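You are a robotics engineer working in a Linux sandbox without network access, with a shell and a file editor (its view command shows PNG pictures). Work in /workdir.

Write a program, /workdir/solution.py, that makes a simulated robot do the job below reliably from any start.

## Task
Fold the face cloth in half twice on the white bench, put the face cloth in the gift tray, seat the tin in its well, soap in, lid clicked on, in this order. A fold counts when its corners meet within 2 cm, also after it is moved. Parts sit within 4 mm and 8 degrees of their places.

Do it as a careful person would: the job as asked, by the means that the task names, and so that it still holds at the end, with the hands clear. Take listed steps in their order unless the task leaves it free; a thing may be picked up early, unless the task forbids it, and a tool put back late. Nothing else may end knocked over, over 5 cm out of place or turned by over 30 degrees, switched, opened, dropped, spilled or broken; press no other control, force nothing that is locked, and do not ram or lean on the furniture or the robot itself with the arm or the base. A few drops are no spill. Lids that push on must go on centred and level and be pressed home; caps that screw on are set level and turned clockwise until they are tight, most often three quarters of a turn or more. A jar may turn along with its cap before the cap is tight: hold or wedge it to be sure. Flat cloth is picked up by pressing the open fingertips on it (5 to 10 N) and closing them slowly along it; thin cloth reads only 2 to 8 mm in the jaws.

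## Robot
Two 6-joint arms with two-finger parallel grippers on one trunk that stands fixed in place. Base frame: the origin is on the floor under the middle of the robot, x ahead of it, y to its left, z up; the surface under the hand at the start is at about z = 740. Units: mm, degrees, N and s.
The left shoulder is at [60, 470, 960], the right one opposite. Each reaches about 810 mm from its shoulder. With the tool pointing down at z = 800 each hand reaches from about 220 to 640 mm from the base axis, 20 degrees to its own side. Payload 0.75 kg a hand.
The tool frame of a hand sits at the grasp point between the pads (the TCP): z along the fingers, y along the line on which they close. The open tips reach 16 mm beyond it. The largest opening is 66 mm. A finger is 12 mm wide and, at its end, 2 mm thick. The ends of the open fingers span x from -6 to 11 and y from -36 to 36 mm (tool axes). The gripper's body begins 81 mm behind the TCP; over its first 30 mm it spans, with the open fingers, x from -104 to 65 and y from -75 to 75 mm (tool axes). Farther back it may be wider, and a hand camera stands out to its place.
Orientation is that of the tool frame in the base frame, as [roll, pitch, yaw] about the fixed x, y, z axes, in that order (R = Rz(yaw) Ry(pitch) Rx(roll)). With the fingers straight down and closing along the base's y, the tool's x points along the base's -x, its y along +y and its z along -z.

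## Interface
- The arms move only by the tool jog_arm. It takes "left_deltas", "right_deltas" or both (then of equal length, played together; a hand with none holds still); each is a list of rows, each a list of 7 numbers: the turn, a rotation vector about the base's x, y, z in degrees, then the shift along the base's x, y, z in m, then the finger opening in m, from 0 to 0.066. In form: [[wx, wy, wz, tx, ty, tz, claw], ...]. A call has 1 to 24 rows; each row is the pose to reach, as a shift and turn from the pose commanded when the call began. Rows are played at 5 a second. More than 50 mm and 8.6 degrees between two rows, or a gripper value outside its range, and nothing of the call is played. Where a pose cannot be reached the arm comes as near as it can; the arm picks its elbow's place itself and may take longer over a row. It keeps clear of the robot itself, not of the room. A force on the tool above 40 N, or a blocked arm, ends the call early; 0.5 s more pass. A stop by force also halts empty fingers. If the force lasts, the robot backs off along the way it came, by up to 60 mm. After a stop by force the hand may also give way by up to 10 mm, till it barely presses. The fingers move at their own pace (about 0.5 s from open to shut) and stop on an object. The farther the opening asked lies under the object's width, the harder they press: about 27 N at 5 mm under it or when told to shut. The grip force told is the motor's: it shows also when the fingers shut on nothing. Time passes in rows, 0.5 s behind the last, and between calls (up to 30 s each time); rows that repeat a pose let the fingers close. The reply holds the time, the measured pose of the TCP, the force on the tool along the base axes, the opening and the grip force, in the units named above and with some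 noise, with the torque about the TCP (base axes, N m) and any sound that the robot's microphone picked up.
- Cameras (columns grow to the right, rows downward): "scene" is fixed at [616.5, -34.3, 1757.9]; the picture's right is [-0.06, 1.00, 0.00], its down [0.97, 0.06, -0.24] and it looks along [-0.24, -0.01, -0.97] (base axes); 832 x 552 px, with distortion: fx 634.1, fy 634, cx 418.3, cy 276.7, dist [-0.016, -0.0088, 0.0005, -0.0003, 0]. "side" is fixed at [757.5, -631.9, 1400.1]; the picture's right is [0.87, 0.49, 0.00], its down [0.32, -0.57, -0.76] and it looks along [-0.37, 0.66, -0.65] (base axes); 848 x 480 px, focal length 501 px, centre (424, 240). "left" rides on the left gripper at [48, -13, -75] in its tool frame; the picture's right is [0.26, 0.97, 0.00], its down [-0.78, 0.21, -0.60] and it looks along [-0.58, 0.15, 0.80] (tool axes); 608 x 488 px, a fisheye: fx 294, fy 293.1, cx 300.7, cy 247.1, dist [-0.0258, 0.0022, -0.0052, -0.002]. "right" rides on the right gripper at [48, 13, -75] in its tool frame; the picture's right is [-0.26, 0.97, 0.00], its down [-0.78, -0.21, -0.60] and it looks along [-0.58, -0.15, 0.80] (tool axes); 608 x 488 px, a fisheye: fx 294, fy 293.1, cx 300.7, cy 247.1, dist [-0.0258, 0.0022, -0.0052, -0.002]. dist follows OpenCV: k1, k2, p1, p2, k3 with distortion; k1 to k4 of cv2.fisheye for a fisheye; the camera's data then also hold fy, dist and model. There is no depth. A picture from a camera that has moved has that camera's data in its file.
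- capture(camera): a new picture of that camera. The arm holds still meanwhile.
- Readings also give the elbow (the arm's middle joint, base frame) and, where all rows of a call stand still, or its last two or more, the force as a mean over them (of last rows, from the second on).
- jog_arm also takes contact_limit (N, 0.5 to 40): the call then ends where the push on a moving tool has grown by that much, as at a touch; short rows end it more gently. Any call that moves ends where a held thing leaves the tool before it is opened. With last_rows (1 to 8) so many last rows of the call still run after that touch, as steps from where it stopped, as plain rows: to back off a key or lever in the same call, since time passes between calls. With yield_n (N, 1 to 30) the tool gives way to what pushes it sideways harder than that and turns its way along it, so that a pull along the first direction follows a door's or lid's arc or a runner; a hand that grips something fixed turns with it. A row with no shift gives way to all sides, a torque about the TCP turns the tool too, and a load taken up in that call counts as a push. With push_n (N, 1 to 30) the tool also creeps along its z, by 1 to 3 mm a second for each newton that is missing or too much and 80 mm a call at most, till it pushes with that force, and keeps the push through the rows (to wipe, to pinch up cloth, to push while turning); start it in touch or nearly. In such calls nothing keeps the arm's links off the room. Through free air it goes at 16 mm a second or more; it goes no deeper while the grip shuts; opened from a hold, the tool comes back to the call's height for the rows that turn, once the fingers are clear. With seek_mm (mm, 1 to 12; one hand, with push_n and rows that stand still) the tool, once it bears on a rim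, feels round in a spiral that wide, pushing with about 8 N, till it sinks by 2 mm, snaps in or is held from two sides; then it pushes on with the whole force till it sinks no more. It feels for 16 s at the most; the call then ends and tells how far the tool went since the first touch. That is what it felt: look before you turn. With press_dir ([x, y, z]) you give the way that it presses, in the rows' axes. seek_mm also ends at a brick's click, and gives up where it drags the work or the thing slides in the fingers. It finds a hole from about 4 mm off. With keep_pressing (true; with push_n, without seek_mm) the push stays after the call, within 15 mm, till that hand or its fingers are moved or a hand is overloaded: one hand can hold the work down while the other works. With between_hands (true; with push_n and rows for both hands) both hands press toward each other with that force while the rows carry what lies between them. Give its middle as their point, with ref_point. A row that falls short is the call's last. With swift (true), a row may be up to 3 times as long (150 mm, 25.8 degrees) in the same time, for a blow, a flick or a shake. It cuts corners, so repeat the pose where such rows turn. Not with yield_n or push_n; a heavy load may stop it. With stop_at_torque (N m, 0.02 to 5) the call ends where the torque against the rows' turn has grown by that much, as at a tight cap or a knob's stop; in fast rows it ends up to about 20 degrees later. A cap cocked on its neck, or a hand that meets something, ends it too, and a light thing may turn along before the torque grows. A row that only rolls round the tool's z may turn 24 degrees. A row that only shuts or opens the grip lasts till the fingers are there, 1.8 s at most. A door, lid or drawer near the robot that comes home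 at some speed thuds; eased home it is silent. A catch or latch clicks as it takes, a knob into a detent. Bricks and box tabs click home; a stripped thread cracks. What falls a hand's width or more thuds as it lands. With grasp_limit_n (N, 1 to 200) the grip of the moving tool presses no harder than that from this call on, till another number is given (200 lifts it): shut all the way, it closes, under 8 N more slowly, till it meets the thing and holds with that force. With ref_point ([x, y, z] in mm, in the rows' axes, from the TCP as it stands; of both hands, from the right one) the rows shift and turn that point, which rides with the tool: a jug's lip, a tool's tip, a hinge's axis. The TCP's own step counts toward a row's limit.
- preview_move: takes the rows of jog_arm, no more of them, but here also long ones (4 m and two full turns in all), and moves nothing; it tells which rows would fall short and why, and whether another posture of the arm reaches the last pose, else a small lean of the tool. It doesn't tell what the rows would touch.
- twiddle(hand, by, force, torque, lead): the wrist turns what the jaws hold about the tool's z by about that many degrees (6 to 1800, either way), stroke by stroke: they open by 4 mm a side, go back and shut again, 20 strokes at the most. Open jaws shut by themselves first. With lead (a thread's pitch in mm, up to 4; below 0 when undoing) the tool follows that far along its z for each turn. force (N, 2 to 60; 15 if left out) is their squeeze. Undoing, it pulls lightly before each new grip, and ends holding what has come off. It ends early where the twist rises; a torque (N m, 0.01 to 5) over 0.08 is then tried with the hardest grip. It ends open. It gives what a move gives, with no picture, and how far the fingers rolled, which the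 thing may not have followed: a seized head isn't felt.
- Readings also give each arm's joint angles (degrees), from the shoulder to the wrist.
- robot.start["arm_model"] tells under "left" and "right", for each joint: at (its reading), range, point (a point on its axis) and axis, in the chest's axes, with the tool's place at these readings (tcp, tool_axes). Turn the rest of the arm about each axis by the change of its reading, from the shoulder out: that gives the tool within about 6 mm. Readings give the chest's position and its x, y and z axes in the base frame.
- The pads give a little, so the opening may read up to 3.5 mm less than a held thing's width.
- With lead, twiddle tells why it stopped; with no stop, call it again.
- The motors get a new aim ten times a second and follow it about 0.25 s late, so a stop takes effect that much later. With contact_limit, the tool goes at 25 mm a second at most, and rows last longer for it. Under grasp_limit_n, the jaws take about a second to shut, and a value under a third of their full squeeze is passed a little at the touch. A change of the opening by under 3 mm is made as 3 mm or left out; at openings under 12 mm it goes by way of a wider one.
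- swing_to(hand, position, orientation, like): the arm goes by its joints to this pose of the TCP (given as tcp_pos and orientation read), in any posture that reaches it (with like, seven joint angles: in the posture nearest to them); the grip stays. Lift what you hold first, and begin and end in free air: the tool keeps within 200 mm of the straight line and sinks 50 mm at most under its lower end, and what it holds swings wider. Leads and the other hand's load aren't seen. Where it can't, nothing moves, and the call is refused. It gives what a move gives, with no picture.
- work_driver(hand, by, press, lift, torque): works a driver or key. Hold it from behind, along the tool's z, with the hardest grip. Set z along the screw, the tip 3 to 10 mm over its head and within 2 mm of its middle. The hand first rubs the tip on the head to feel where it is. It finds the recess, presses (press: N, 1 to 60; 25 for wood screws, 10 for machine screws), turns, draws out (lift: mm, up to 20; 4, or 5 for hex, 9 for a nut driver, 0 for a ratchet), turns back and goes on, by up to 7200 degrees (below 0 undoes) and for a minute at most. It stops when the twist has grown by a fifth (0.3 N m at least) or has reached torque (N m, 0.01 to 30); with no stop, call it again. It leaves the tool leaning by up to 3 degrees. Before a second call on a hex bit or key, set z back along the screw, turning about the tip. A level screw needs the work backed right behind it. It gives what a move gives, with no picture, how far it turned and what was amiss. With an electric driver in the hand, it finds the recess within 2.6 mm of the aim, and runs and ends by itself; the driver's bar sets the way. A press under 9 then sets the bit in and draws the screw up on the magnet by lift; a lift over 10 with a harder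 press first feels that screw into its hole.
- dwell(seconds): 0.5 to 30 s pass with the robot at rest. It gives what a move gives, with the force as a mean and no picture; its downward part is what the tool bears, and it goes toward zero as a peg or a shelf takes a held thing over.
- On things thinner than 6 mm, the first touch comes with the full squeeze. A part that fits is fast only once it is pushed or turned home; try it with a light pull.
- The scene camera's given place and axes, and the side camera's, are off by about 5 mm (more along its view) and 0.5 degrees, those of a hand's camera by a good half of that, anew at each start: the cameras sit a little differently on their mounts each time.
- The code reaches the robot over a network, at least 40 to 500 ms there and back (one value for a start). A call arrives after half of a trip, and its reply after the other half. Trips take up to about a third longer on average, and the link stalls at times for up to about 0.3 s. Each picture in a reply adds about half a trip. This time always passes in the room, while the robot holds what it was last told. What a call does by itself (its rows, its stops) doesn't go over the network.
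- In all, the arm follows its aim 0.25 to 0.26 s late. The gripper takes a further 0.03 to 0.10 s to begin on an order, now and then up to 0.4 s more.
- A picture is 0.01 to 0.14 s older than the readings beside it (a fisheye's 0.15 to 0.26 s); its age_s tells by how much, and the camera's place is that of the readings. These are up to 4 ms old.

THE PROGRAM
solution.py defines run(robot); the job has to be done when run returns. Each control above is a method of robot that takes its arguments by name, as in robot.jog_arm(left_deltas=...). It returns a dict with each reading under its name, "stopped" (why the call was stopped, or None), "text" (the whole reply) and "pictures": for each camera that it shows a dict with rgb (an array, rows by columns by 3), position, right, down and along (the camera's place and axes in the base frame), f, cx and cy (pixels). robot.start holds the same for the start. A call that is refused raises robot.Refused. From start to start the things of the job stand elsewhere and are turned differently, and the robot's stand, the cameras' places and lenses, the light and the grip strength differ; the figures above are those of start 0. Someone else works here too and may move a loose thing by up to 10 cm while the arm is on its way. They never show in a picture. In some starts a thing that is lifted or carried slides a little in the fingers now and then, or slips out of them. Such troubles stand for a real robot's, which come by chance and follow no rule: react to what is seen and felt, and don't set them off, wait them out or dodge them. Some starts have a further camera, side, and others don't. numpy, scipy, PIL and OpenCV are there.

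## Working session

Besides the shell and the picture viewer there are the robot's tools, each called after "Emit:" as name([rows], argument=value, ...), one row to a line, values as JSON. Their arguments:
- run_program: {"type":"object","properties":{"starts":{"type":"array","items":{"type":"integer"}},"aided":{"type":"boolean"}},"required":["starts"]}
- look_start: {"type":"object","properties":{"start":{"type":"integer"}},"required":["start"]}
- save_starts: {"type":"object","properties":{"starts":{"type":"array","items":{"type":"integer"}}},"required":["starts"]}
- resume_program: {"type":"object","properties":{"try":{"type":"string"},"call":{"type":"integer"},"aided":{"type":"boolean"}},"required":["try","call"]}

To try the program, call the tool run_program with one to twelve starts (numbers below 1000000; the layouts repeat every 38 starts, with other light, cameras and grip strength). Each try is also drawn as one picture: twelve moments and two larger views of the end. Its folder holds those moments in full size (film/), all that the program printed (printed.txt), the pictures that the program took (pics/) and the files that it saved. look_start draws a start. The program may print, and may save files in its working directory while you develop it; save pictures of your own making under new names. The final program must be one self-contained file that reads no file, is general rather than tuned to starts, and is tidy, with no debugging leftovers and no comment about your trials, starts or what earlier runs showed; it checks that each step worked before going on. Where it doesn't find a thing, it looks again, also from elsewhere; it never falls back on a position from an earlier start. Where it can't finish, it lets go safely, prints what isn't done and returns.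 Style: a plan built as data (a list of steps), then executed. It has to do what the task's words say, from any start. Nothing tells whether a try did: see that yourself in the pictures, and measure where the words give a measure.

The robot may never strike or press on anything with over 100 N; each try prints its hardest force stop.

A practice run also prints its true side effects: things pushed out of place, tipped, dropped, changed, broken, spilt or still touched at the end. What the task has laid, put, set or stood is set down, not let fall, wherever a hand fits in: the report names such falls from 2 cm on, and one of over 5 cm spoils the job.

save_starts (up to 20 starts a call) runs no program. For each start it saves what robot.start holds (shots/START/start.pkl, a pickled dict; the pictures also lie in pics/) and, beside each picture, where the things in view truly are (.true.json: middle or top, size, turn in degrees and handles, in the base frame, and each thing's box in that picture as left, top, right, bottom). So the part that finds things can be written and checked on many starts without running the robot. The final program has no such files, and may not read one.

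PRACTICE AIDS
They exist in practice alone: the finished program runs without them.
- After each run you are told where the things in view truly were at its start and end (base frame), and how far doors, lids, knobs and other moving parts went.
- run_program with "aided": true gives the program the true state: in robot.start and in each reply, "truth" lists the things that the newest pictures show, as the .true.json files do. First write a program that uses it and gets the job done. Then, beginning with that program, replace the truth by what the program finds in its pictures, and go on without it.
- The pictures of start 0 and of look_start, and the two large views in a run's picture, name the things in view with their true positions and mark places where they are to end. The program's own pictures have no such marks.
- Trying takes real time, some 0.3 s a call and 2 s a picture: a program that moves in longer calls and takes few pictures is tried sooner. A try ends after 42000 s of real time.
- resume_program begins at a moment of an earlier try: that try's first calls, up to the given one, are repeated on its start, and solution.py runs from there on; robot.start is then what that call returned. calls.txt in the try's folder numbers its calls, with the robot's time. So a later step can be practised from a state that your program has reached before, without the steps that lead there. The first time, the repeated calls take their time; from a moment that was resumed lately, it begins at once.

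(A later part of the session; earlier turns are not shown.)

```bash
cd /workdir; ls; ls runs | tail -15; cat src/h_pack.py
```

```text
__pycache__
dev
pics
runs
shots
solution.py
src
start0
058_start219
058_start220
058_start221
058_start222
058_start223
059_start2470
059_start2471
059_start2473
059_start2474
059_start2476
059_start2477
059_start2479
059_start2480
059_start2496
059_start2499


# ---------------------------------------------------------------- packing the tin

CARRY_HEIGHT = 46.0   # of a part's foot above the bench


def righting(pose):
    """The least turn that stands the pose's z axis upright."""
    return turn(unit(np.cross(pose[:3, 2], UP) + 1e-12) * tilt_of(pose))


def lean_of(pose):
    return 180 - tilt_of(pose)


def facing(pose):
    return azimuth_of(pose[:3, 1]) - 90


def hull_of(part, pose):
    ring = circle(part.radius + 1.5, 1.0, count=12).points
    return place(pose, np.vstack([ring, ring - UP * (part.height + 2)]))


def well_point(job, height):
    return level(place(job.tray, (WELL_X, 0, 0)), BENCH + height)


def well_azimuth(job):
    """The way the left hand faces at the well."""
    square = azimuth_of(job.tray[:3, 0]) + 90
    return square + np.clip(wrapped(job.rig.left.toward(well_point(job, 0)) - square), -45, 45)


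def grasp_pose(arm, part, pose, azimuth, lean):
    """The hand tilts with the part. Where it cannot, it only rolls with it."""
    tilt, ahead = -turn_vector(righting(pose)), heading(azimuth)
    tilted, rolled = (frame(pose[:3, 3], turn(each)) @ tool_pose(-UP * part.depth, azimuth, lean, point=FINGERTIPS)
                      for each in (tilt, ahead * (tilt @ ahead)))
    return tilted if arm.reaches(tilted) and lean_of(tilted) < max(lean + 5, 42) else rolled


def holding(held, top, azimuth):
    """The tool pose that has the held part upright with its top at this point."""
    rotation = righting(held)
    rotation = turn(UP * (azimuth - facing(rotation))) @ rotation
    return frame(top - rotation @ held[:3, 3], rotation)


def best_azimuth(job, part, pose, lean, obstacles):
    """The way to face a part that suits the arm's joints and leaves the fingers room."""
    arm = job.rig.left

    def merit(swing):
        grasp = grasp_pose(arm, part, pose, arm.toward(pose[:3, 3]) + swing, lean)
        fingers = place(grasp, [(5, side * 37, z) for side in (-1, 1) for z in (16, 0)])
        room = np.linalg.norm(obstacles[:, None, :2] - fingers[:, :2], axis=2).min()
        return min(arm.margin([moved(grasp, UP * 90), grasp]), 18) + 2 * min(room, 14) - abs(swing) / 15

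    return arm.toward(pose[:3, 3]) + max(range(-100, 101, 20), key=merit)


def lean_for(job, spot):
    """The least lean with which the left hand reaches the well and, if a moderate lean will do, the spot."""
    arm = job.rig.left
    at_well = arm.least_lean(lambda lean: [tool_pose(well_point(job, height), well_azimuth(job), lean, point=FINGERTIPS)
                                           for height in (15, 90)], 15)
    at_spot = (lean for lean in range(at_well, 34) if arm.reaches(tool_pose(spot + UP * 85, arm.toward(spot), lean, point=FINGERTIPS)))
    return 3 + next(at_spot, at_well)


def likely_spots(job, part, scene):
    """Where the part may be: where it was let go, where the scene camera sees its like, and what a look along the bench shows."""
    if part.name in job.let_go_at:
        yield level(job.let_go_at.pop(part.name), BENCH + part.height + 3)
    for spot in spots(scene, part, Chart(BENCH + part.height + 3, 2.0), 5, 40):
        yield spot
    for y in np.arange(-140, 281, 140) + job.tray[1, 3]:
        target = np.array([job.near_edge + 90, y, BENCH + part.height + 3])
        job.rig.follow({"left": [job.aim("left", target, 190)]}, step=44, opening=OPEN, hold=2)
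        yield from spots(job.rig.look("left"), part, Chart.around(target, 170, 1.5), 2, 40)


def spot_part(job, part):
    """Finds a part from afar and makes sure of it from above. Returns its pose and the hand's azimuth and lean for it."""
    rig, arm = job.rig, job.rig.left
    job.park()
    scene = rig.look("scene")
    update_tray(job, scene)
    others = [spot for each in (SOAP, LID) if each is not part
              for spot in spots(scene, each, Chart(BENCH + each.height + 3, 2.0), 1)]
    walls = place(job.tray, np.vstack([edge.points for edge in tray_edges(UP)[5:]]))
    obstacles = np.vstack([walls] + [circle(LID.radius, 0).points + spot for spot in others])
    for spot in likely_spots(job, part, scene):
        note("spot", spot)
        if spot[0] < job.near_edge or part is TIN and any(np.linalg.norm((spot - other)[:2]) < 25 for other in others):
            continue
        lean = lean_for(job, spot)
        above = moved(grasp_pose(arm, part, frame(spot), best_azimuth(job, part, frame(spot), lean, obstacles), lean), UP * 85)
        if arm.margin([above]) < -20:
            continue
        rig.follow({"left": [above]}, step=44, opening=OPEN, hold=2)
        fit = find_part(rig.look("left"), part, spot, 60, (0, 10, 20, 30) if over_tray(job, spot, 30) else (0,))
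        probe(job, "spot", (part.name, fit))
        if fit:
            return fit.pose, best_azimuth(job, part, fit.pose, lean, obstacles), lean
    raise Trouble("the %s was not found" % part.name)


def fetch(job, part):
    """Picks a part up with the lean that the hand needs at the well. Returns its pose in the tool frame."""
    rig, arm = job.rig, job.rig.left
    pose, azimuth, lean = spot_part(job, part)
    grasp = grasp_pose(arm, part, pose, azimuth, lean)
    if arm.margin([moved(grasp, UP * 65), grasp]) < -20:
        raise Trouble("the %s is out of reach" % part.name)
    rig.follow({"left": [moved(grasp, UP * 65)]})
    for _ in range(3):
        rig.settle("left", moved(grasp, pose[:3, 2] * (part.depth + 9)), within=1.5, tries=3)
        fit = fit_part(rig.look("left"), part, pose, 0.7)
        probe(job, "hover", (part.name, fit))
        if fit.support < 0.5:
            raise Trouble("the %s has moved" % part.name)
        pose, before = fit.pose, pose
        grasp = grasp_pose(arm, part, pose, azimuth, lean)
        if np.linalg.norm(pose[:3, 3] - before[:3, 3]) < 2.5:
            break
    rig.follow({"left": [grasp]}, step=6, hold=1)
    rig.grip(["left"], 0, grasp_limit_n=part.squeeze)
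    probe(job, "gripped", (part.name, Fit(pose, 1, 1)))
    if not holds(arm, part):
        raise Trouble("the %s was missed" % part.name)
    held = inverse(arm.pose) @ pose
    job.way_down = {"left": [moved(grasp, UP * CARRY_HEIGHT), grasp]}
    if abs(lean_of(inverse(pose) @ grasp) - lean) > 4:
        lay_aside(job, part, held)
        raise Trouble("the %s lay askew and has been set down" % part.name)
    return held


def lay_aside(job, part, held):
    """Sets a part down just as it is held, on the free bench, where it comes to stand upright."""
    rig, arm = job.rig, job.rig.left
    spot, top = job.free_spot, place(arm.pose, held[:3, 3])
    above_bench = hull_of(part, arm.pose @ held)[:, 2].min() - BENCH
    down = nudged(arm.pose, np.r_[level(spot - top, -above_bench), UP * (arm.toward(spot) - facing(arm.pose))], top)
    lifted = moved(arm.pose, UP * max(22, CARRY_HEIGHT - above_bench))
    rig.follow({"left": [lifted, moved(down, UP * CARRY_HEIGHT), down]}, step=14, hold=2)
    job.way_down, job.let_go_at[part.name] = {}, spot


def holds(arm, part):
    return abs(arm.width + 1 - 2 * part.radius) < 5


def in_hand(job, view, part, held):
    """Where the part now sits in the fingers. The view is masked where the part covers it."""
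    arm = job.rig.left
    for doubt in (0.6, 1.8):
        fit = fit_part(view, part, arm.pose @ held, doubt)
        probe(job, "held", (part.name, fit))
        if fit.support > 0.6 and holds(arm, part):
            view.hide(hull_of(part, fit.pose))
            return inverse(arm.pose) @ fit.pose
    raise Trouble("the %s has slipped" % part.name)


def sight_mouth(job, view, part):
    """The middle of the mouth that the part goes to, from a close view, or None if the tray is not where it was."""
    tray = fit_tray([view], job.tray, [4, 4, 1.5, 0.5, 0.5, 1.5], well_point(job, BLOCK_HEIGHT))
    mouth = fit_shape([view], part.mouth_edges, tray.pose @ frame((WELL_X, 0, part.mouth)), [0.7, 0.7, 0.3, 0.01, 0.01, 0.01], (5, 3, 2))
    probe(job, "well", (tray, mouth))
    if tray.support < 0.6 or mouth.support < 0.5:
        return None
    job.tray = upright(tray.pose)
    return mouth.pose[:3, 3]


def above_well(job, part, held):
    pose = holding(held, well_point(job, max(part.mouth + 24, CARRY_HEIGHT) + part.height), well_azimuth(job))
    if not job.rig.left.reaches(pose, -6):
        raise Trouble("the well is out of reach with this hold")
    return pose


def beside_well(job, part, held):
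    point = place(job.tray, (WELL_X - 20, -TRAY_HALF[1] - 40, 0))
    return holding(held, level(point, BENCH + CARRY_HEIGHT + part.height), well_azimuth(job))


def foot_of(job, part, held):
    return job.rig.left.pose @ held @ frame(-UP * part.height)


def bring_to_well(job, part, held):
    """Lifts the part and carries it round the cloth."""
    rig, arm = job.rig, job.rig.left
    top = place(arm.pose, held[:3, 3])
    lifted = holding(held, level(top, max(BENCH + CARRY_HEIGHT + part.height, top[2] + 22)), facing(arm.pose))
    rig.follow({"left": [lifted]}, step=14, hold=1)
    detour = [] if over_tray(job, top) else [beside_well(job, part, held)]
    rig.follow({"left": detour + [above_well(job, part, held)]}, step=26, hold=2)


def centre(job, part, held):
    """Centres the part just above the mouth. Returns the hold and the mouth's middle, or None for it if the tray has moved."""
    rig = job.rig
    view = rig.look("left")
    held = in_hand(job, view, part, held)
    mouth = sight_mouth(job, view, part)
    for tolerance in () if mouth is None else (0.75, 0.9, 1.3, 2.2):
        rig.settle("left", holding(held, mouth + UP * (part.height + 5), well_azimuth(job)), within=tolerance)
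        view = rig.look("left")
        held = in_hand(job, view, part, held)
        tray = fit_shape([view], tray_edges, job.tray, [2, 2, 1.5, 0.5, 0.5, 0.5], (8, 5, 3, 2), mouth)
        foot = foot_of(job, part, held)
        note("miss", foot[:3, 3] - mouth, tilt_of(foot), "tray", tray.support, place(tray.pose, (WELL_X, 0, part.mouth)) - mouth)
        if tray.support < 0.55 or np.linalg.norm(place(tray.pose, (WELL_X, 0, part.mouth)) - mouth) > 3.5:
            break
        if np.hypot(*(foot[:2, 3] - mouth[:2])) < tolerance and tilt_of(foot) < 2.5:
            return held, mouth
    return held, None


def lower(job, part, held, mouth, depth):
    """Takes the part's foot this deep past the mouth, and returns how deep it got."""
    job.rig.sink("left", foot_of(job, part, held)[2, 3] - mouth[2] + depth)
    note("short", foot_of(job, part, held)[2, 3] - mouth[2] + depth)
    return mouth[2] - foot_of(job, part, held)[2, 3]


def feel_in(job, part, held, mouth):
    """Feels for the way in where the part has landed on the rim, and returns how deep it got."""
    arm = job.rig.left
    direction = unit(-UP - 0.13 * heading(arm.toward(mouth)))
    job.rig.grip(["left"], 0, 6, push_n=5, press_dir=direction.tolist(), seek_mm=3.5)
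    note("sought", mouth[2] - foot_of(job, part, held)[2, 3])
    return mouth[2] - foot_of(job, part, held)[2, 3]


def put_in(job, part, enter):
    """Fetches a part and lets it go once enter(held, mouth) has got it in."""
    rig, arm, held = job.rig, job.rig.left, fetch(job, part)
    try:
        bring_to_well(job, part, held)
        for _ in range(6):
            held, mouth = centre(job, part, held)
            if mouth is not None and enter(held, mouth):
                break
            rig.follow({"left": [moved(arm.pose, UP * 22)]}, step=5, hold=1)
            if mouth is None:
                rig.follow({"left": [beside_well(job, part, held)]}, step=26, hold=1)
                update_tray(job, rig.look("scene"))
            rig.follow({"left": [above_well(job, part, held)]}, step=26, hold=2)
        else:
            raise Trouble("the %s does not go in" % part.name)
    finally:
        job.let_go_at[part.name] = place(arm.pose, held[:3, 3])
    release(job, part)


def release(job, part):
    """Opens the fingers and lifts them clear. Where they are caught inside the tin's rim, they first rise out of it."""
    rig, arm, opening = job.rig, job.rig.left, 2 * part.radius + 7
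    job.way_down = {}
    for _ in range(4):
        rig.grip(["left"], opening, 3)
        probe(job, "opened", (part.name, None))
        if arm.width > opening - 3:
            break
        rig.grip(["left"], 2 * part.radius - 5)
        rig.follow({"left": [moved(arm.pose, UP * 4)]}, step=2, hold=1)
    rig.follow({"left": [moved(arm.pose, UP * 22)]}, step=7)


def view_well(job):
    """A close view of the well, and the pose that the top of the seated tin has in it."""
    rig = job.rig
    for _ in range(3):
        rig.follow({"left": [reaching(rig.left, well_point(job, 80), well_azimuth(job), 20)]}, opening=OPEN, hold=2)
        view = rig.look("left")
        tray = fit_tray([view], job.tray, [4, 4, 1.5, 0.5, 0.5, 1.5], well_point(job, BLOCK_HEIGHT))
        if tray.support > 0.55:
            return view, tray.pose @ frame((WELL_X, 0, TIN_TOP))
        job.park()
        update_tray(job, rig.look("scene"))
    raise Trouble("the well was not found")


def rim_in_place(view, seat):
    rim = fit_shape([view], rim_edges, seat, [1, 1, 2, 2, 2, 0.01], (6, 4, 3, 2))
    note("rim", rim.support, rim.pose[:3, 3] - seat[:3, 3], tilt_of(rim.pose))
    return rim.support > 0.6 and np.linalg.norm(rim.pose[:3, 3] - seat[:3, 3]) < 3.5 and tilt_of(rim.pose) < 5


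def lid_on_tin(job):
    """The lid's pose, and how much higher it is than when clicked on. None where it has not gone over the tin's rim."""
    view, seat = view_well(job)
    home = place(seat, UP * LID_RISE)
    fit = find_part(view, LID, home, 20, (0, 7))
    probe(job, "seated", ("lid", fit))
    if fit is None:
        return None
    job.let_go_at[LID.name] = fit.pose[:3, 3]
    off = place(fit.pose, -UP * LID.height) - (home - UP * LID.height)
    note("lid", off, tilt_of(fit.pose))
    return (fit.pose, off[2]) if np.hypot(*off[:2]) < 4.2 and off[2] < 6 else None


def seat_tin(job):
    def enter(held, mouth):
        return lower(job, TIN, held, mouth, BLOCK_HEIGHT - TRAY_FLOOR + 1) > 6.5 or feel_in(job, TIN, held, mouth) > 6.5
    put_in(job, TIN, enter)


def tin_is_seated(job):
    return rim_in_place(*view_well(job))


def add_soap(job):
    """Sinks the soap into the tin until the fingertips are just above the rim."""
    def enter(held, mouth):
        return lower(job, SOAP, held, mouth, job.rig.left.tips[2] - foot_of(job, SOAP, held)[2, 3] - 4.5) > 3
    put_in(job, SOAP, enter)


def soap_is_in(job):
    view, seat = view_well(job)
    found = spots(view, SOAP, Chart.around(seat[:3, 3], 60, 1.0), 1)
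    return rim_in_place(view, seat) and any(np.linalg.norm(spot - seat[:3, 3]) < 8 for spot in found)


def set_lid(job):
    def enter(held, mouth):
        return lower(job, LID, held, mouth, 5.5) > 2.8 or feel_in(job, LID, held, mouth) > 4.5
    job.rig.sounds = ""
    put_in(job, LID, enter)


def lid_is_set(job):
    return lid_on_tin(job) is not None


def click_lid(job):
    """Presses on the middle of the lid, harder and harder until it snaps. A lid that lies askew is only nudged level."""
    rig, arm = job.rig, job.rig.left
    found = lid_on_tin(job)
    if found is None:
        raise Undone("the lid is not on the tin")
    lid = found[0]
    uphill = level(lid[2, :3], 0)
    touch = reaching(arm, place(lid, 45 * uphill) + UP * 5, well_azimuth(job), 12)
    rig.grip(["left"], 0, grasp_limit_n=200)
    rig.settle("left", touch, within=1.5)
    rig.follow({"left": [moved(touch, -UP * 6)]}, step=2)
    for force in (19, 26, 32) if tilt_of(lid) < 5 else (8,):
        rig.press("left", force, [0] * 12)
        note("press", force, rig.sounds)
        if "snap" in rig.sounds:
            break
    rig.press("left", 1, [0] * 8)
    rig.follow({"left": [moved(arm.pose, UP * 25)]}, step=7)


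def lid_has_clicked(job):
    found = lid_on_tin(job)
    return found is not None and "snap" in job.rig.sounds and tilt_of(found[0]) < 5 and found[1] < 2.5
```

```bash
cd /workdir; cat runs/059_start2474/out.txt | tail -60; ls runs/059_start2474 runs/059_start2474/pics runs/059_start2474/film; cat runs/059_start2474/calls.txt | tail -40
```

```text
234 capture left
## spot soap true [337.6 596.4 821. ] tilt 17 in tray [-284. -229.   93.] tips-top [-11.7 -10.4   8.6] nofit
spot [638. 536. 767.]
235 jog_arm t 402.6  l n12 [636.3 536.3 845. ] F[-9.8 -1.1 -0.1] w65.7 
236 capture left
## spot soap true [631.6 550.4 809. ] tilt 19 in tray [-238.   65.   81.] tips-top [  2.9 -11.9   8.4] nofit
spot [668. 590. 767.]
237 jog_arm t 404.6  l n4 [671.4 591.1 844.8] F[-13.2  -2.7  -0.3] w65.7 
238 capture left
## spot soap true [666.6 603.4 809. ] tilt 17 in tray [-291.  100.   81.] tips-top [  3.3 -10.5   8.5] nofit
spot [432. 616. 767.]
239 jog_arm t 407.9  l n10 [435.6 610.9 855.6] F[ 6.9  1.6 -3.9] w65.7 
240 capture left
## spot soap true [441.6 623.4 819. ] tilt 16 in tray [-311. -125.   91.] tips-top [ -8.1 -11.7   8.4] nofit
241 jog_arm t 411.5  l n12 [327.4 217.  950.4] F[-2.2  3.8 -2.2] w65.7 
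242 capture left
spot [492.5 200.7 767. ]
243 jog_arm t 414.5  l n10 [492.4 198.1 850.5] F[-7.8  2.8  0. ] w65.7 
244 capture left
## spot soap true [505.6 202.4 813. ] tilt 16 in tray [110. -61.  85.] tips-top [-12.9  -2.3   9.1] nofit
spot [386.  203.7 767. ]
245 jog_arm t 420.4  l n20 [390.3 205.1 853.4] F[-3.3  5.5  0.7] w65.7 
246 capture left
## spot soap true [383.6 218.4 818. ] tilt 21 in tray [  94. -183.   90.] tips-top [  7.5 -12.1   8.4] nofit
247 jog_arm t 423.6  l n10 [316.3 335.6 946.5] F[ 4.8 -2.7 -0.7] w65.7 
248 capture left
spot [468.5 364.7 767. ]
249 jog_arm t 426.7  l n10 [468.8 363.4 850.3] F[-5.9  0.3  0.3] w65.7 
250 capture left
## spot soap true [480.6 371.4 813. ] tilt 17 in tray [-59. -86.  85.] tips-top [-12.5  -6.2   8.9] nofit
spot [372.5 328.7 767. ]
251 jog_arm t 432.8  l n19 [375.2 332.  852.5] F[-3.4  3.2 -0.5] w65.7 
252 capture left
## spot soap true [365.6 343.4 817. ] tilt 20 in tray [ -31. -201.   89.] tips-top [ 10.  -10.1   8.1] nofit
253 jog_arm t 435.7  l n9 [313.  448.8 946.8] F[ 0.2 -1.  -4.7] w65.7 
254 capture left
spot [342.5 575.2 767. ]
255 jog_arm t 438.9  l n11 [348.7 572.5 858. ] F[-3.  -2.9 -1.5] w65.7 
256 capture left
## spot soap true [359.6 582.4 820. ] tilt 17 in tray [-270. -207.   92.] tips-top [-12.6  -9.3   9.5] nofit
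spot [489.5 546.7 767. ]
257 jog_arm t 444.2  l n19 [490.7 550.8 849.3] F[-6.   0.6  1.1] w65.7 
258 capture left
## spot soap true [478.6 558.4 814. ] tilt 21 in tray [-246.  -88.   86.] tips-top [11.2 -6.3  8.3] nofit
259 jog_arm t 446.8  l n7 [319.7 566.1 949.5] F[ 5.2  1.  -0.6] w65.7 
260 capture left
spot [342.5 737.7 767. ]
261 jog_arm t 449.6  l n9 [344.5 737.1 849.6] F[-3.8 -5.2  0.4] w65.7 
262 capture left
## spot soap true [345.6 750.4 812. ] tilt 18 in tray [-438. -221.   84.] tips-top [ -3.7 -13.4   9.3] nofit
spot [341.  559.2 767. ]
263 jog_arm t 452.9  l n10 [341.6 561.7 853.2] F[ 4.   2.6 -3.2] w65.7 
264 capture left
## spot soap true [352.6 572.4 816. ] tilt 19 in tray [-260. -214.   88.] tips-top [-12.9  -9.8   8.7] nofit
265 jog_arm t 454.6  l n3 [341.4 561.5 853.2] F[ 6.5  2.1 -2.8] w65.7 
266 jog_arm t 457.8  l n12 [340.4 480.4 966.7] F[-4.3  1.1 -2.3] w65.7 
267 jog_arm t 459.0  r n3 [ 336.2 -475.1  976.2] F[-0.3  0.6 -0.2] w66.0 
268 jog_arm t 462.5  l n14 [565.8 202.8 826.1] F[-8.2  4.2  0.8] w65.7 
269 capture left
rim 0.03888888888888889 [-0.2 -0.2 -0.4] 0.2973719880846858
runs/059_start2474:
calls.txt
film
film.png
log.pkl
out.txt
pics
printed.txt
solution.py

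runs/059_start2474/film:
00_0s.png
01_15s.png
02_45s.png
03_64s.png
04_88s.png
05_130s.png
06_167s.png
07_223s.png
08_270s.png
09_323s.png
10_439s.png
11_463s.png

runs/059_start2474/pics:
000_left.json
000_left.png
000_right.json
000_right.png
000_scene.json
000_scene.png
000_side.json
000_side.png
002_scene.json
002_scene.png
004_left.json
004_left.png
006_left.json
006_left.png
009_left.json
009_left.png
011_scene.json
011_scene.png
012_scene.json
012_scene.png
014_right.json
014_right.png
017_right.json
017_right.png
019_right.json
019_right.png
022_scene.json
022_scene.png
024_left.json
024_left.png
028_left.json
028_left.png
035_left.json
035_left.png
040_left.json
040_left.png
046_left.json
046_left.png
049_scene.json
049_scene.png
051_left.json
051_left.png
056_left.json
056_left.png
063_left.json
063_left.png
067_left.json
067_left.png
077_left.json
077_left.png
079_scene.json
079_scene.png
081_left.json
081_left.png
084_left.json
084_left.png
086_left.json
086_left.png
088_left.json
088_left.png
091_left.json
091_left.png
093_left.json
093_left.png
096_left.json
096_left.png
098_left.json
098_left.png
100_left.json
100_left.png
103_left.json
103_left.png
105_left.json
105_left.png
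108_left.json
108_left.png
110_left.json
110_left.png
112_left.json
112_left.png
115_left.json
115_left.png
117_left.json
117_left.png
119_left.json
119_left.png
122_left.json
122_left.png
128_left.json
128_left.png
130_scene.json
130_scene.png
132_left.json
132_left.png
134_left.json
134_left.png
137_left.json
137_left.png
139_left.json
139_left.png
141_left.json
141_left.png
144_left.json
144_left.png
146_left.json
146_left.png
149_left.json
149_left.png
151_left.json
151_left.png
153_left.json
153_left.png
156_left.json
156_left.png
158_left.json
158_left.png
160_left.json
160_left.png
162_left.json
162_left.png
165_left.json
165_left.png
167_left.json
167_left.png
169_left.json
169_left.png
175_left.json
175_left.png
177_scene.json
177_scene.png
179_left.json
179_left.png
181_left.json
181_left.png
183_left.json
183_left.png
185_left.json
185_left.png
188_left.json
188_left.png
190_left.json
190_left.png
192_left.json
192_left.png
194_left.json
194_left.png
196_left.json
196_left.png
199_left.json
199_left.png
201_left.json
201_left.png
203_left.json
203_left.png
205_left.json
205_left.png
207_left.json
207_left.png
210_left.json
210_left.png
212_left.json
212_left.png
214_left.json
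214_left.png
219_left.json
219_left.png
222_scene.json
222_scene.png
224_left.json
224_left.png
226_left.json
226_left.png
228_left.json
228_left.png
230_left.json
230_left.png
232_left.json
232_left.png
235_left.json
235_left.png
237_left.json
237_left.png
239_left.json
239_left.png
241_left.json
241_left.png
243_left.json
243_left.png
246_left.json
246_left.png
248_left.json
248_left.png
250_left.json
250_left.png
252_left.json
252_left.png
254_left.json
254_left.png
256_left.json
256_left.png
258_left.json
258_left.png
264_left.json
264_left.png
266_scene.json
266_scene.png
268_left.json
268_left.png
270_left.json
270_left.png
272_left.json
272_left.png
274_left.json
274_left.png
276_left.json
276_left.png
278_left.json
278_left.png
281_left.json
281_left.png
283_left.json
283_left.png
285_left.json
285_left.png
287_left.json
287_left.png
289_left.json
289_left.png
291_left.json
291_left.png
294_left.json
294_left.png
296_left.json
296_left.png
298_left.json
298_left.png
300_left.json
300_left.png
302_left.json
302_left.png
308_left.json
308_left.png
230 393.6 s capture
231 396.8 s jog_arm
232 397.0 s capture
233 399.0 s jog_arm
234 399.2 s capture
235 402.6 s jog_arm
236 402.9 s capture
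237 404.6 s jog_arm
238 404.8 s capture
239 407.9 s jog_arm
240 408.1 s capture
241 411.5 s jog_arm
242 411.6 s capture
243 414.5 s jog_arm
244 414.7 s capture
245 420.4 s jog_arm
246 420.7 s capture
247 423.6 s jog_arm
248 423.8 s capture
249 426.7 s jog_arm
250 426.9 s capture
251 432.8 s jog_arm
252 432.9 s capture
253 435.7 s jog_arm
254 435.9 s capture
255 438.9 s jog_arm
256 439.1 s capture
257 444.2 s jog_arm
258 444.3 s capture
259 446.8 s jog_arm
260 446.9 s capture
261 449.6 s jog_arm
262 449.8 s capture
263 452.9 s jog_arm
264 453.1 s capture
265 454.6 s jog_arm
266 457.8 s jog_arm
267 459.0 s jog_arm
268 462.5 s jog_arm
269 462.7 s capture
```

```bash
cd /workdir; grep -n "" runs/059_start2474/out.txt | awk -F: '{ $1=""; print }' | sed -n '1,175p' | cut -c1-200 | grep -n -A45 "^ 66 "; for s in 2470 2471 2473 2476 2477 2479 2480 2496 2499; do echo == $s; grep -B2 -A0 "## opened soap" runs/059_start$s/out.txt | cut -c1-170; done
```

```text
89: 66 capture left
90- ## spot soap true [574.6 208.4 815. ] tilt 11 in tray [104.   8.  87.] tips-top [-12.4  -5.5   6.5] nofit
91- spot [354. 532. 767.]
92- 67 jog_arm t 115.4  l n11 [357.  527.2 864.2] F[ 5.9  0.9 -3.3] w65.7 
93- 68 capture left
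94- ## spot soap true [371.6 534.4 829. ] tilt 16 in tray [-222. -195.  101.] tips-top [-16.   -6.1   6.9] nofit
95- spot [404. 536. 767.]
96- 69 jog_arm t 117.8  l n5 [405.6 534.8 858.7] F[-5.8 -0.6 -0.2] w65.7 
97- 70 capture left
98- ## spot soap true [415.6 546.4 823. ] tilt 18 in tray [-234. -151.   95.] tips-top [-11.3  -9.7   7.4] nofit
99- spot [638. 536. 767.]
100- 71 jog_arm t 121.2  l n11 [636.2 533.8 845.3] F[-9.7 -1.9  0.3] w65.7 
101- 72 capture left
102- ## spot soap true [633.6 548.4 810. ] tilt 19 in tray [-236.   67.   82.] tips-top [  1.1 -12.8   7.8] nofit
103- spot [668. 590. 767.]
104- 73 jog_arm t 123.2  l n4 [670.7 585.8 845.3] F[-13.3  -1.7   0.3] w65.7 
105- 74 capture left
106- ## spot soap true [666.6 599.4 810. ] tilt 18 in tray [-287.  100.   82.] tips-top [  2.5 -11.9   7.8] nofit
107- spot [428. 620. 767.]
108- 75 jog_arm t 126.4  l n10 [434.5 617.6 854.7] F[ 5.6  3.5 -3.2] w65.7 
109- 76 capture left
110- ## spot soap true [439.6 627.4 821. ] tilt 9 in tray [-315. -127.   93.] tips-top [-7.3 -9.7  5.4] nofit
111- 77 jog_arm t 129.9  l n12 [326.2 216.8 949. ] F[-3.7  4.6 -1.7] w65.7 
112- 78 capture left
113- spot [495.5 197.7 767. ]
114- 79 jog_arm t 132.4  l n7 [493.5 195.3 855. ] F[-6.5  4.   0.6] w65.7 
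115- 80 capture left
116- ## spot soap true [499.6 209.4 820. ] tilt 15 in tray [103. -67.  92.] tips-top [ -5.4 -12.1   7.4] nofit
117- spot [387.5 194.7 767. ]
118- 81 jog_arm t 136.3  l n11 [386.8 194.3 852.3] F[ 4.6 -4.7 -2.8] w65.7 
119- 82 capture left
120- ## spot soap true [381.6 208.4 818. ] tilt 20 in tray [ 104. -185.   90.] tips-top [  6.2 -12.6   7.2] nofit
121- 83 jog_arm t 139.5  l n10 [314.8 333.1 954.8] F[ 4.4 -2.4 -0.8] w65.7 
122- 84 capture left
123- spot [479.  352.7 767. ]
124- 85 jog_arm t 142.6  l n10 [477.8 352.8 848.7] F[-6.2  0.   0.3] w65.7 
125- 86 capture left
126- ## spot soap true [490.6 359.4 812. ] tilt 16 in tray [-47. -76.  84.] tips-top [-13.5  -4.6   8.4] nofit
127- spot [375.5 331.7 767. ]
128- 87 jog_arm t 148.5  l n20 [375.2 335.  851.3] F[-3.9  3.6  1.2] w65.7 
129- 88 capture left
130- ## spot soap true [366.6 346.4 817. ] tilt 19 in tray [ -34. -200.   89.] tips-top [  8.9 -10.5   7.1] nofit
131- 89 jog_arm t 151.5  l n9 [311.2 451.9 948.5] F[ 0.6 -1.5 -4.9] w65.7 
132- 90 capture left
133- spot [342.5 578.2 767. ]
134- 91 jog_arm t 154.8  l n11 [346.1 574.1 855.3] F[-4.  -3.6 -0.8] w65.7 
== 2470
short -1.3149898311298784
63 jog_arm t 116.7  l n3 [556.7  91.5 790.6] F[ 1.5 -1.3  4.1] w44.0 
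## opened soap true [551.2  95.2 760. ] tilt 0 in tray [112.6  -2.2  32. ] tips-top [ 0.3 -0.8  1.9] nofit
--
65 jog_arm t 120.2  l n4 [557.5  90.7 795.4] F[-3.3  3.6 -1.8] w39.8 
66 jog_arm t 121.7  l n3 [558.7  89.3 796.5] F[ 6.2 -3.5 -2. ] w51.0 
## opened soap true [551.2  95.2 760. ] tilt 0 in tray [112.6  -2.2  32. ] tips-top [ 2.4 -3.1  7.7] nofit
== 2471
short 1.4478034486010074
84 jog_arm t 161.8  l n3 [532.   55.4 785.3] F[ 1.8 -1.4  4.6] w44.0 
## opened soap true [533.4  46.9 760. ] tilt 0 in tray [113.   0.  32.] tips-top [-2.5 -0.8  0.1] nofit
--
86 jog_arm t 164.7  l n4 [532.6  55.4 789.8] F[-2.   2.2 -0.8] w37.8 
87 jog_arm t 166.0  l n3 [533.4  54.2 790.3] F[ 3.9 -3.6 -2.4] w51.0 
## opened soap true [533.4  46.9 760. ] tilt 0 in tray [113.   0.  32.] tips-top [-1.2 -2.1  5.1] nofit
== 2473
short 0.12434571245501047
61 jog_arm t 110.3  l n3 [547.4  87.2 788. ] F[-3.9  3.3  3.1] w44.5 
## opened soap true [544.7  84.  760. ] tilt 0 in tray [113.1  -0.8  32. ] tips-top [1.4 0.1 1.3] nofit
--
63 jog_arm t 113.0  l n4 [548.1  86.5 790.8] F[-2.2  2.4 -2.1] w37.6 
64 jog_arm t 114.4  l n3 [548.   85.3 792.9] F[-4.4  2.8 -1.9] w51.7 
## opened soap true [544.7  83.  760. ] tilt 0 in tray [114.   -0.5  32. ] tips-top [ 1.8 -0.9  6.3] nofit
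== 2476
short -0.2256334893921803
76 jog_arm t 139.5  l n3 [567.4  85.6 789.8] F[0.8 0.6 4.6] w43.9 
## opened soap true [569.9  88.5 760. ] tilt 0 in tray [112.2   0.8  32. ] tips-top [-0.5  0.4  1.9] nofit
--
78 jog_arm t 142.2  l n4 [566.4  86.2 792.2] F[-4.1  2.2 -1.9] w39.0 
79 jog_arm t 143.6  l n3 [566.6  84.4 795. ] F[ 1.7 -0.6 -1.8] w51.0 
## opened soap true [569.9  88.5 760. ] tilt 0 in tray [112.2   0.8  32. ] tips-top [-1.4 -0.8  7.1] nofit
== 2477
short 0.9317759762840296
73 jog_arm t 124.6  l n3 [543.1  75.1 787.9] F[ 3.9 -1.6  5.6] w44.2 
## opened soap true [539.5  75.3 760. ] tilt 0 in tray [111.6  -1.6  32. ] tips-top [-1.  -0.3  0.6] nofit
--
75 jog_arm t 127.1  l n4 [541.5  74.7 789.8] F[-2.8  3.3 -2.3] w38.3 
76 jog_arm t 128.5  l n3 [540.7  72.1 791.3] F[ 0.3  0.2 -1.9] w51.3 
## opened soap true [539.5  75.3 760. ] tilt 0 in tray [109.7   0.   32. ] tips-top [-3.5 -3.2  4. ] nofit
== 2479
short -0.4351179736040649
61 jog_arm t 119.2  l n3 [516.1 201.4 791.2] F[ 0.8 -0.5  4.8] w44.1 
## opened soap true [508.6 204.2 760. ] tilt 0 in tray [114.1  -2.   32. ] tips-top [1.2 1.9 1.8] nofit
--
63 jog_arm t 122.7  l n4 [514.5 201.7 791.5] F[ 1.  -1.1 -4.7] w39.9 
64 jog_arm t 124.5  l n3 [517.2 202.1 795.6] F[-1.4  2.3 -3.5] w50.9 
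## opened soap true [508.6 203.2 760. ] tilt 0 in tray [114.1  -2.   32. ] tips-top [2.3 3.5 6.2] nofit
== 2480
short -0.1106258268455349
63 jog_arm t 107.3  l n3 [569.   86.5 791.2] F[-0.4  1.8  3.6] w43.8 
## opened soap true [566.5  89.7 760. ] tilt 0 in tray [112.   0.  32.] tips-top [-1.2  0.3  0.1] nofit
--
65 jog_arm t 110.1  l n4 [569.   85.4 797. ] F[-4.1  4.  -1.5] w37.8 
66 jog_arm t 111.5  l n3 [569.5  85.7 797.4] F[-1.7  2.  -1.1] w50.9 
## opened soap true [566.5  88.7 760. ] tilt 0 in tray [113.   0.  32.] tips-top [-0.7  0.6  6.3] nofit
== 2496
short -1.6775839072539611
96 jog_arm t 177.7  l n3 [567.4 175.9 787.8] F[-2.6  1.4  2.8] w51.5 
## opened soap true [574.8 168.2 760. ] tilt 0 in tray [113.  -0.  32.] tips-top [-1.4  0.4  3.6] nofit
== 2499
short 0.880440623320851
63 jog_arm t 106.6  l n3 [551.   97.4 791.8] F[-1.7  1.2  0.8] w51.1 
## opened soap true [555.3  99.2 760. ] tilt 0 in tray [112.3  -1.4  32. ] tips-top [ 0.5 -0.4  5.4] nofit
```

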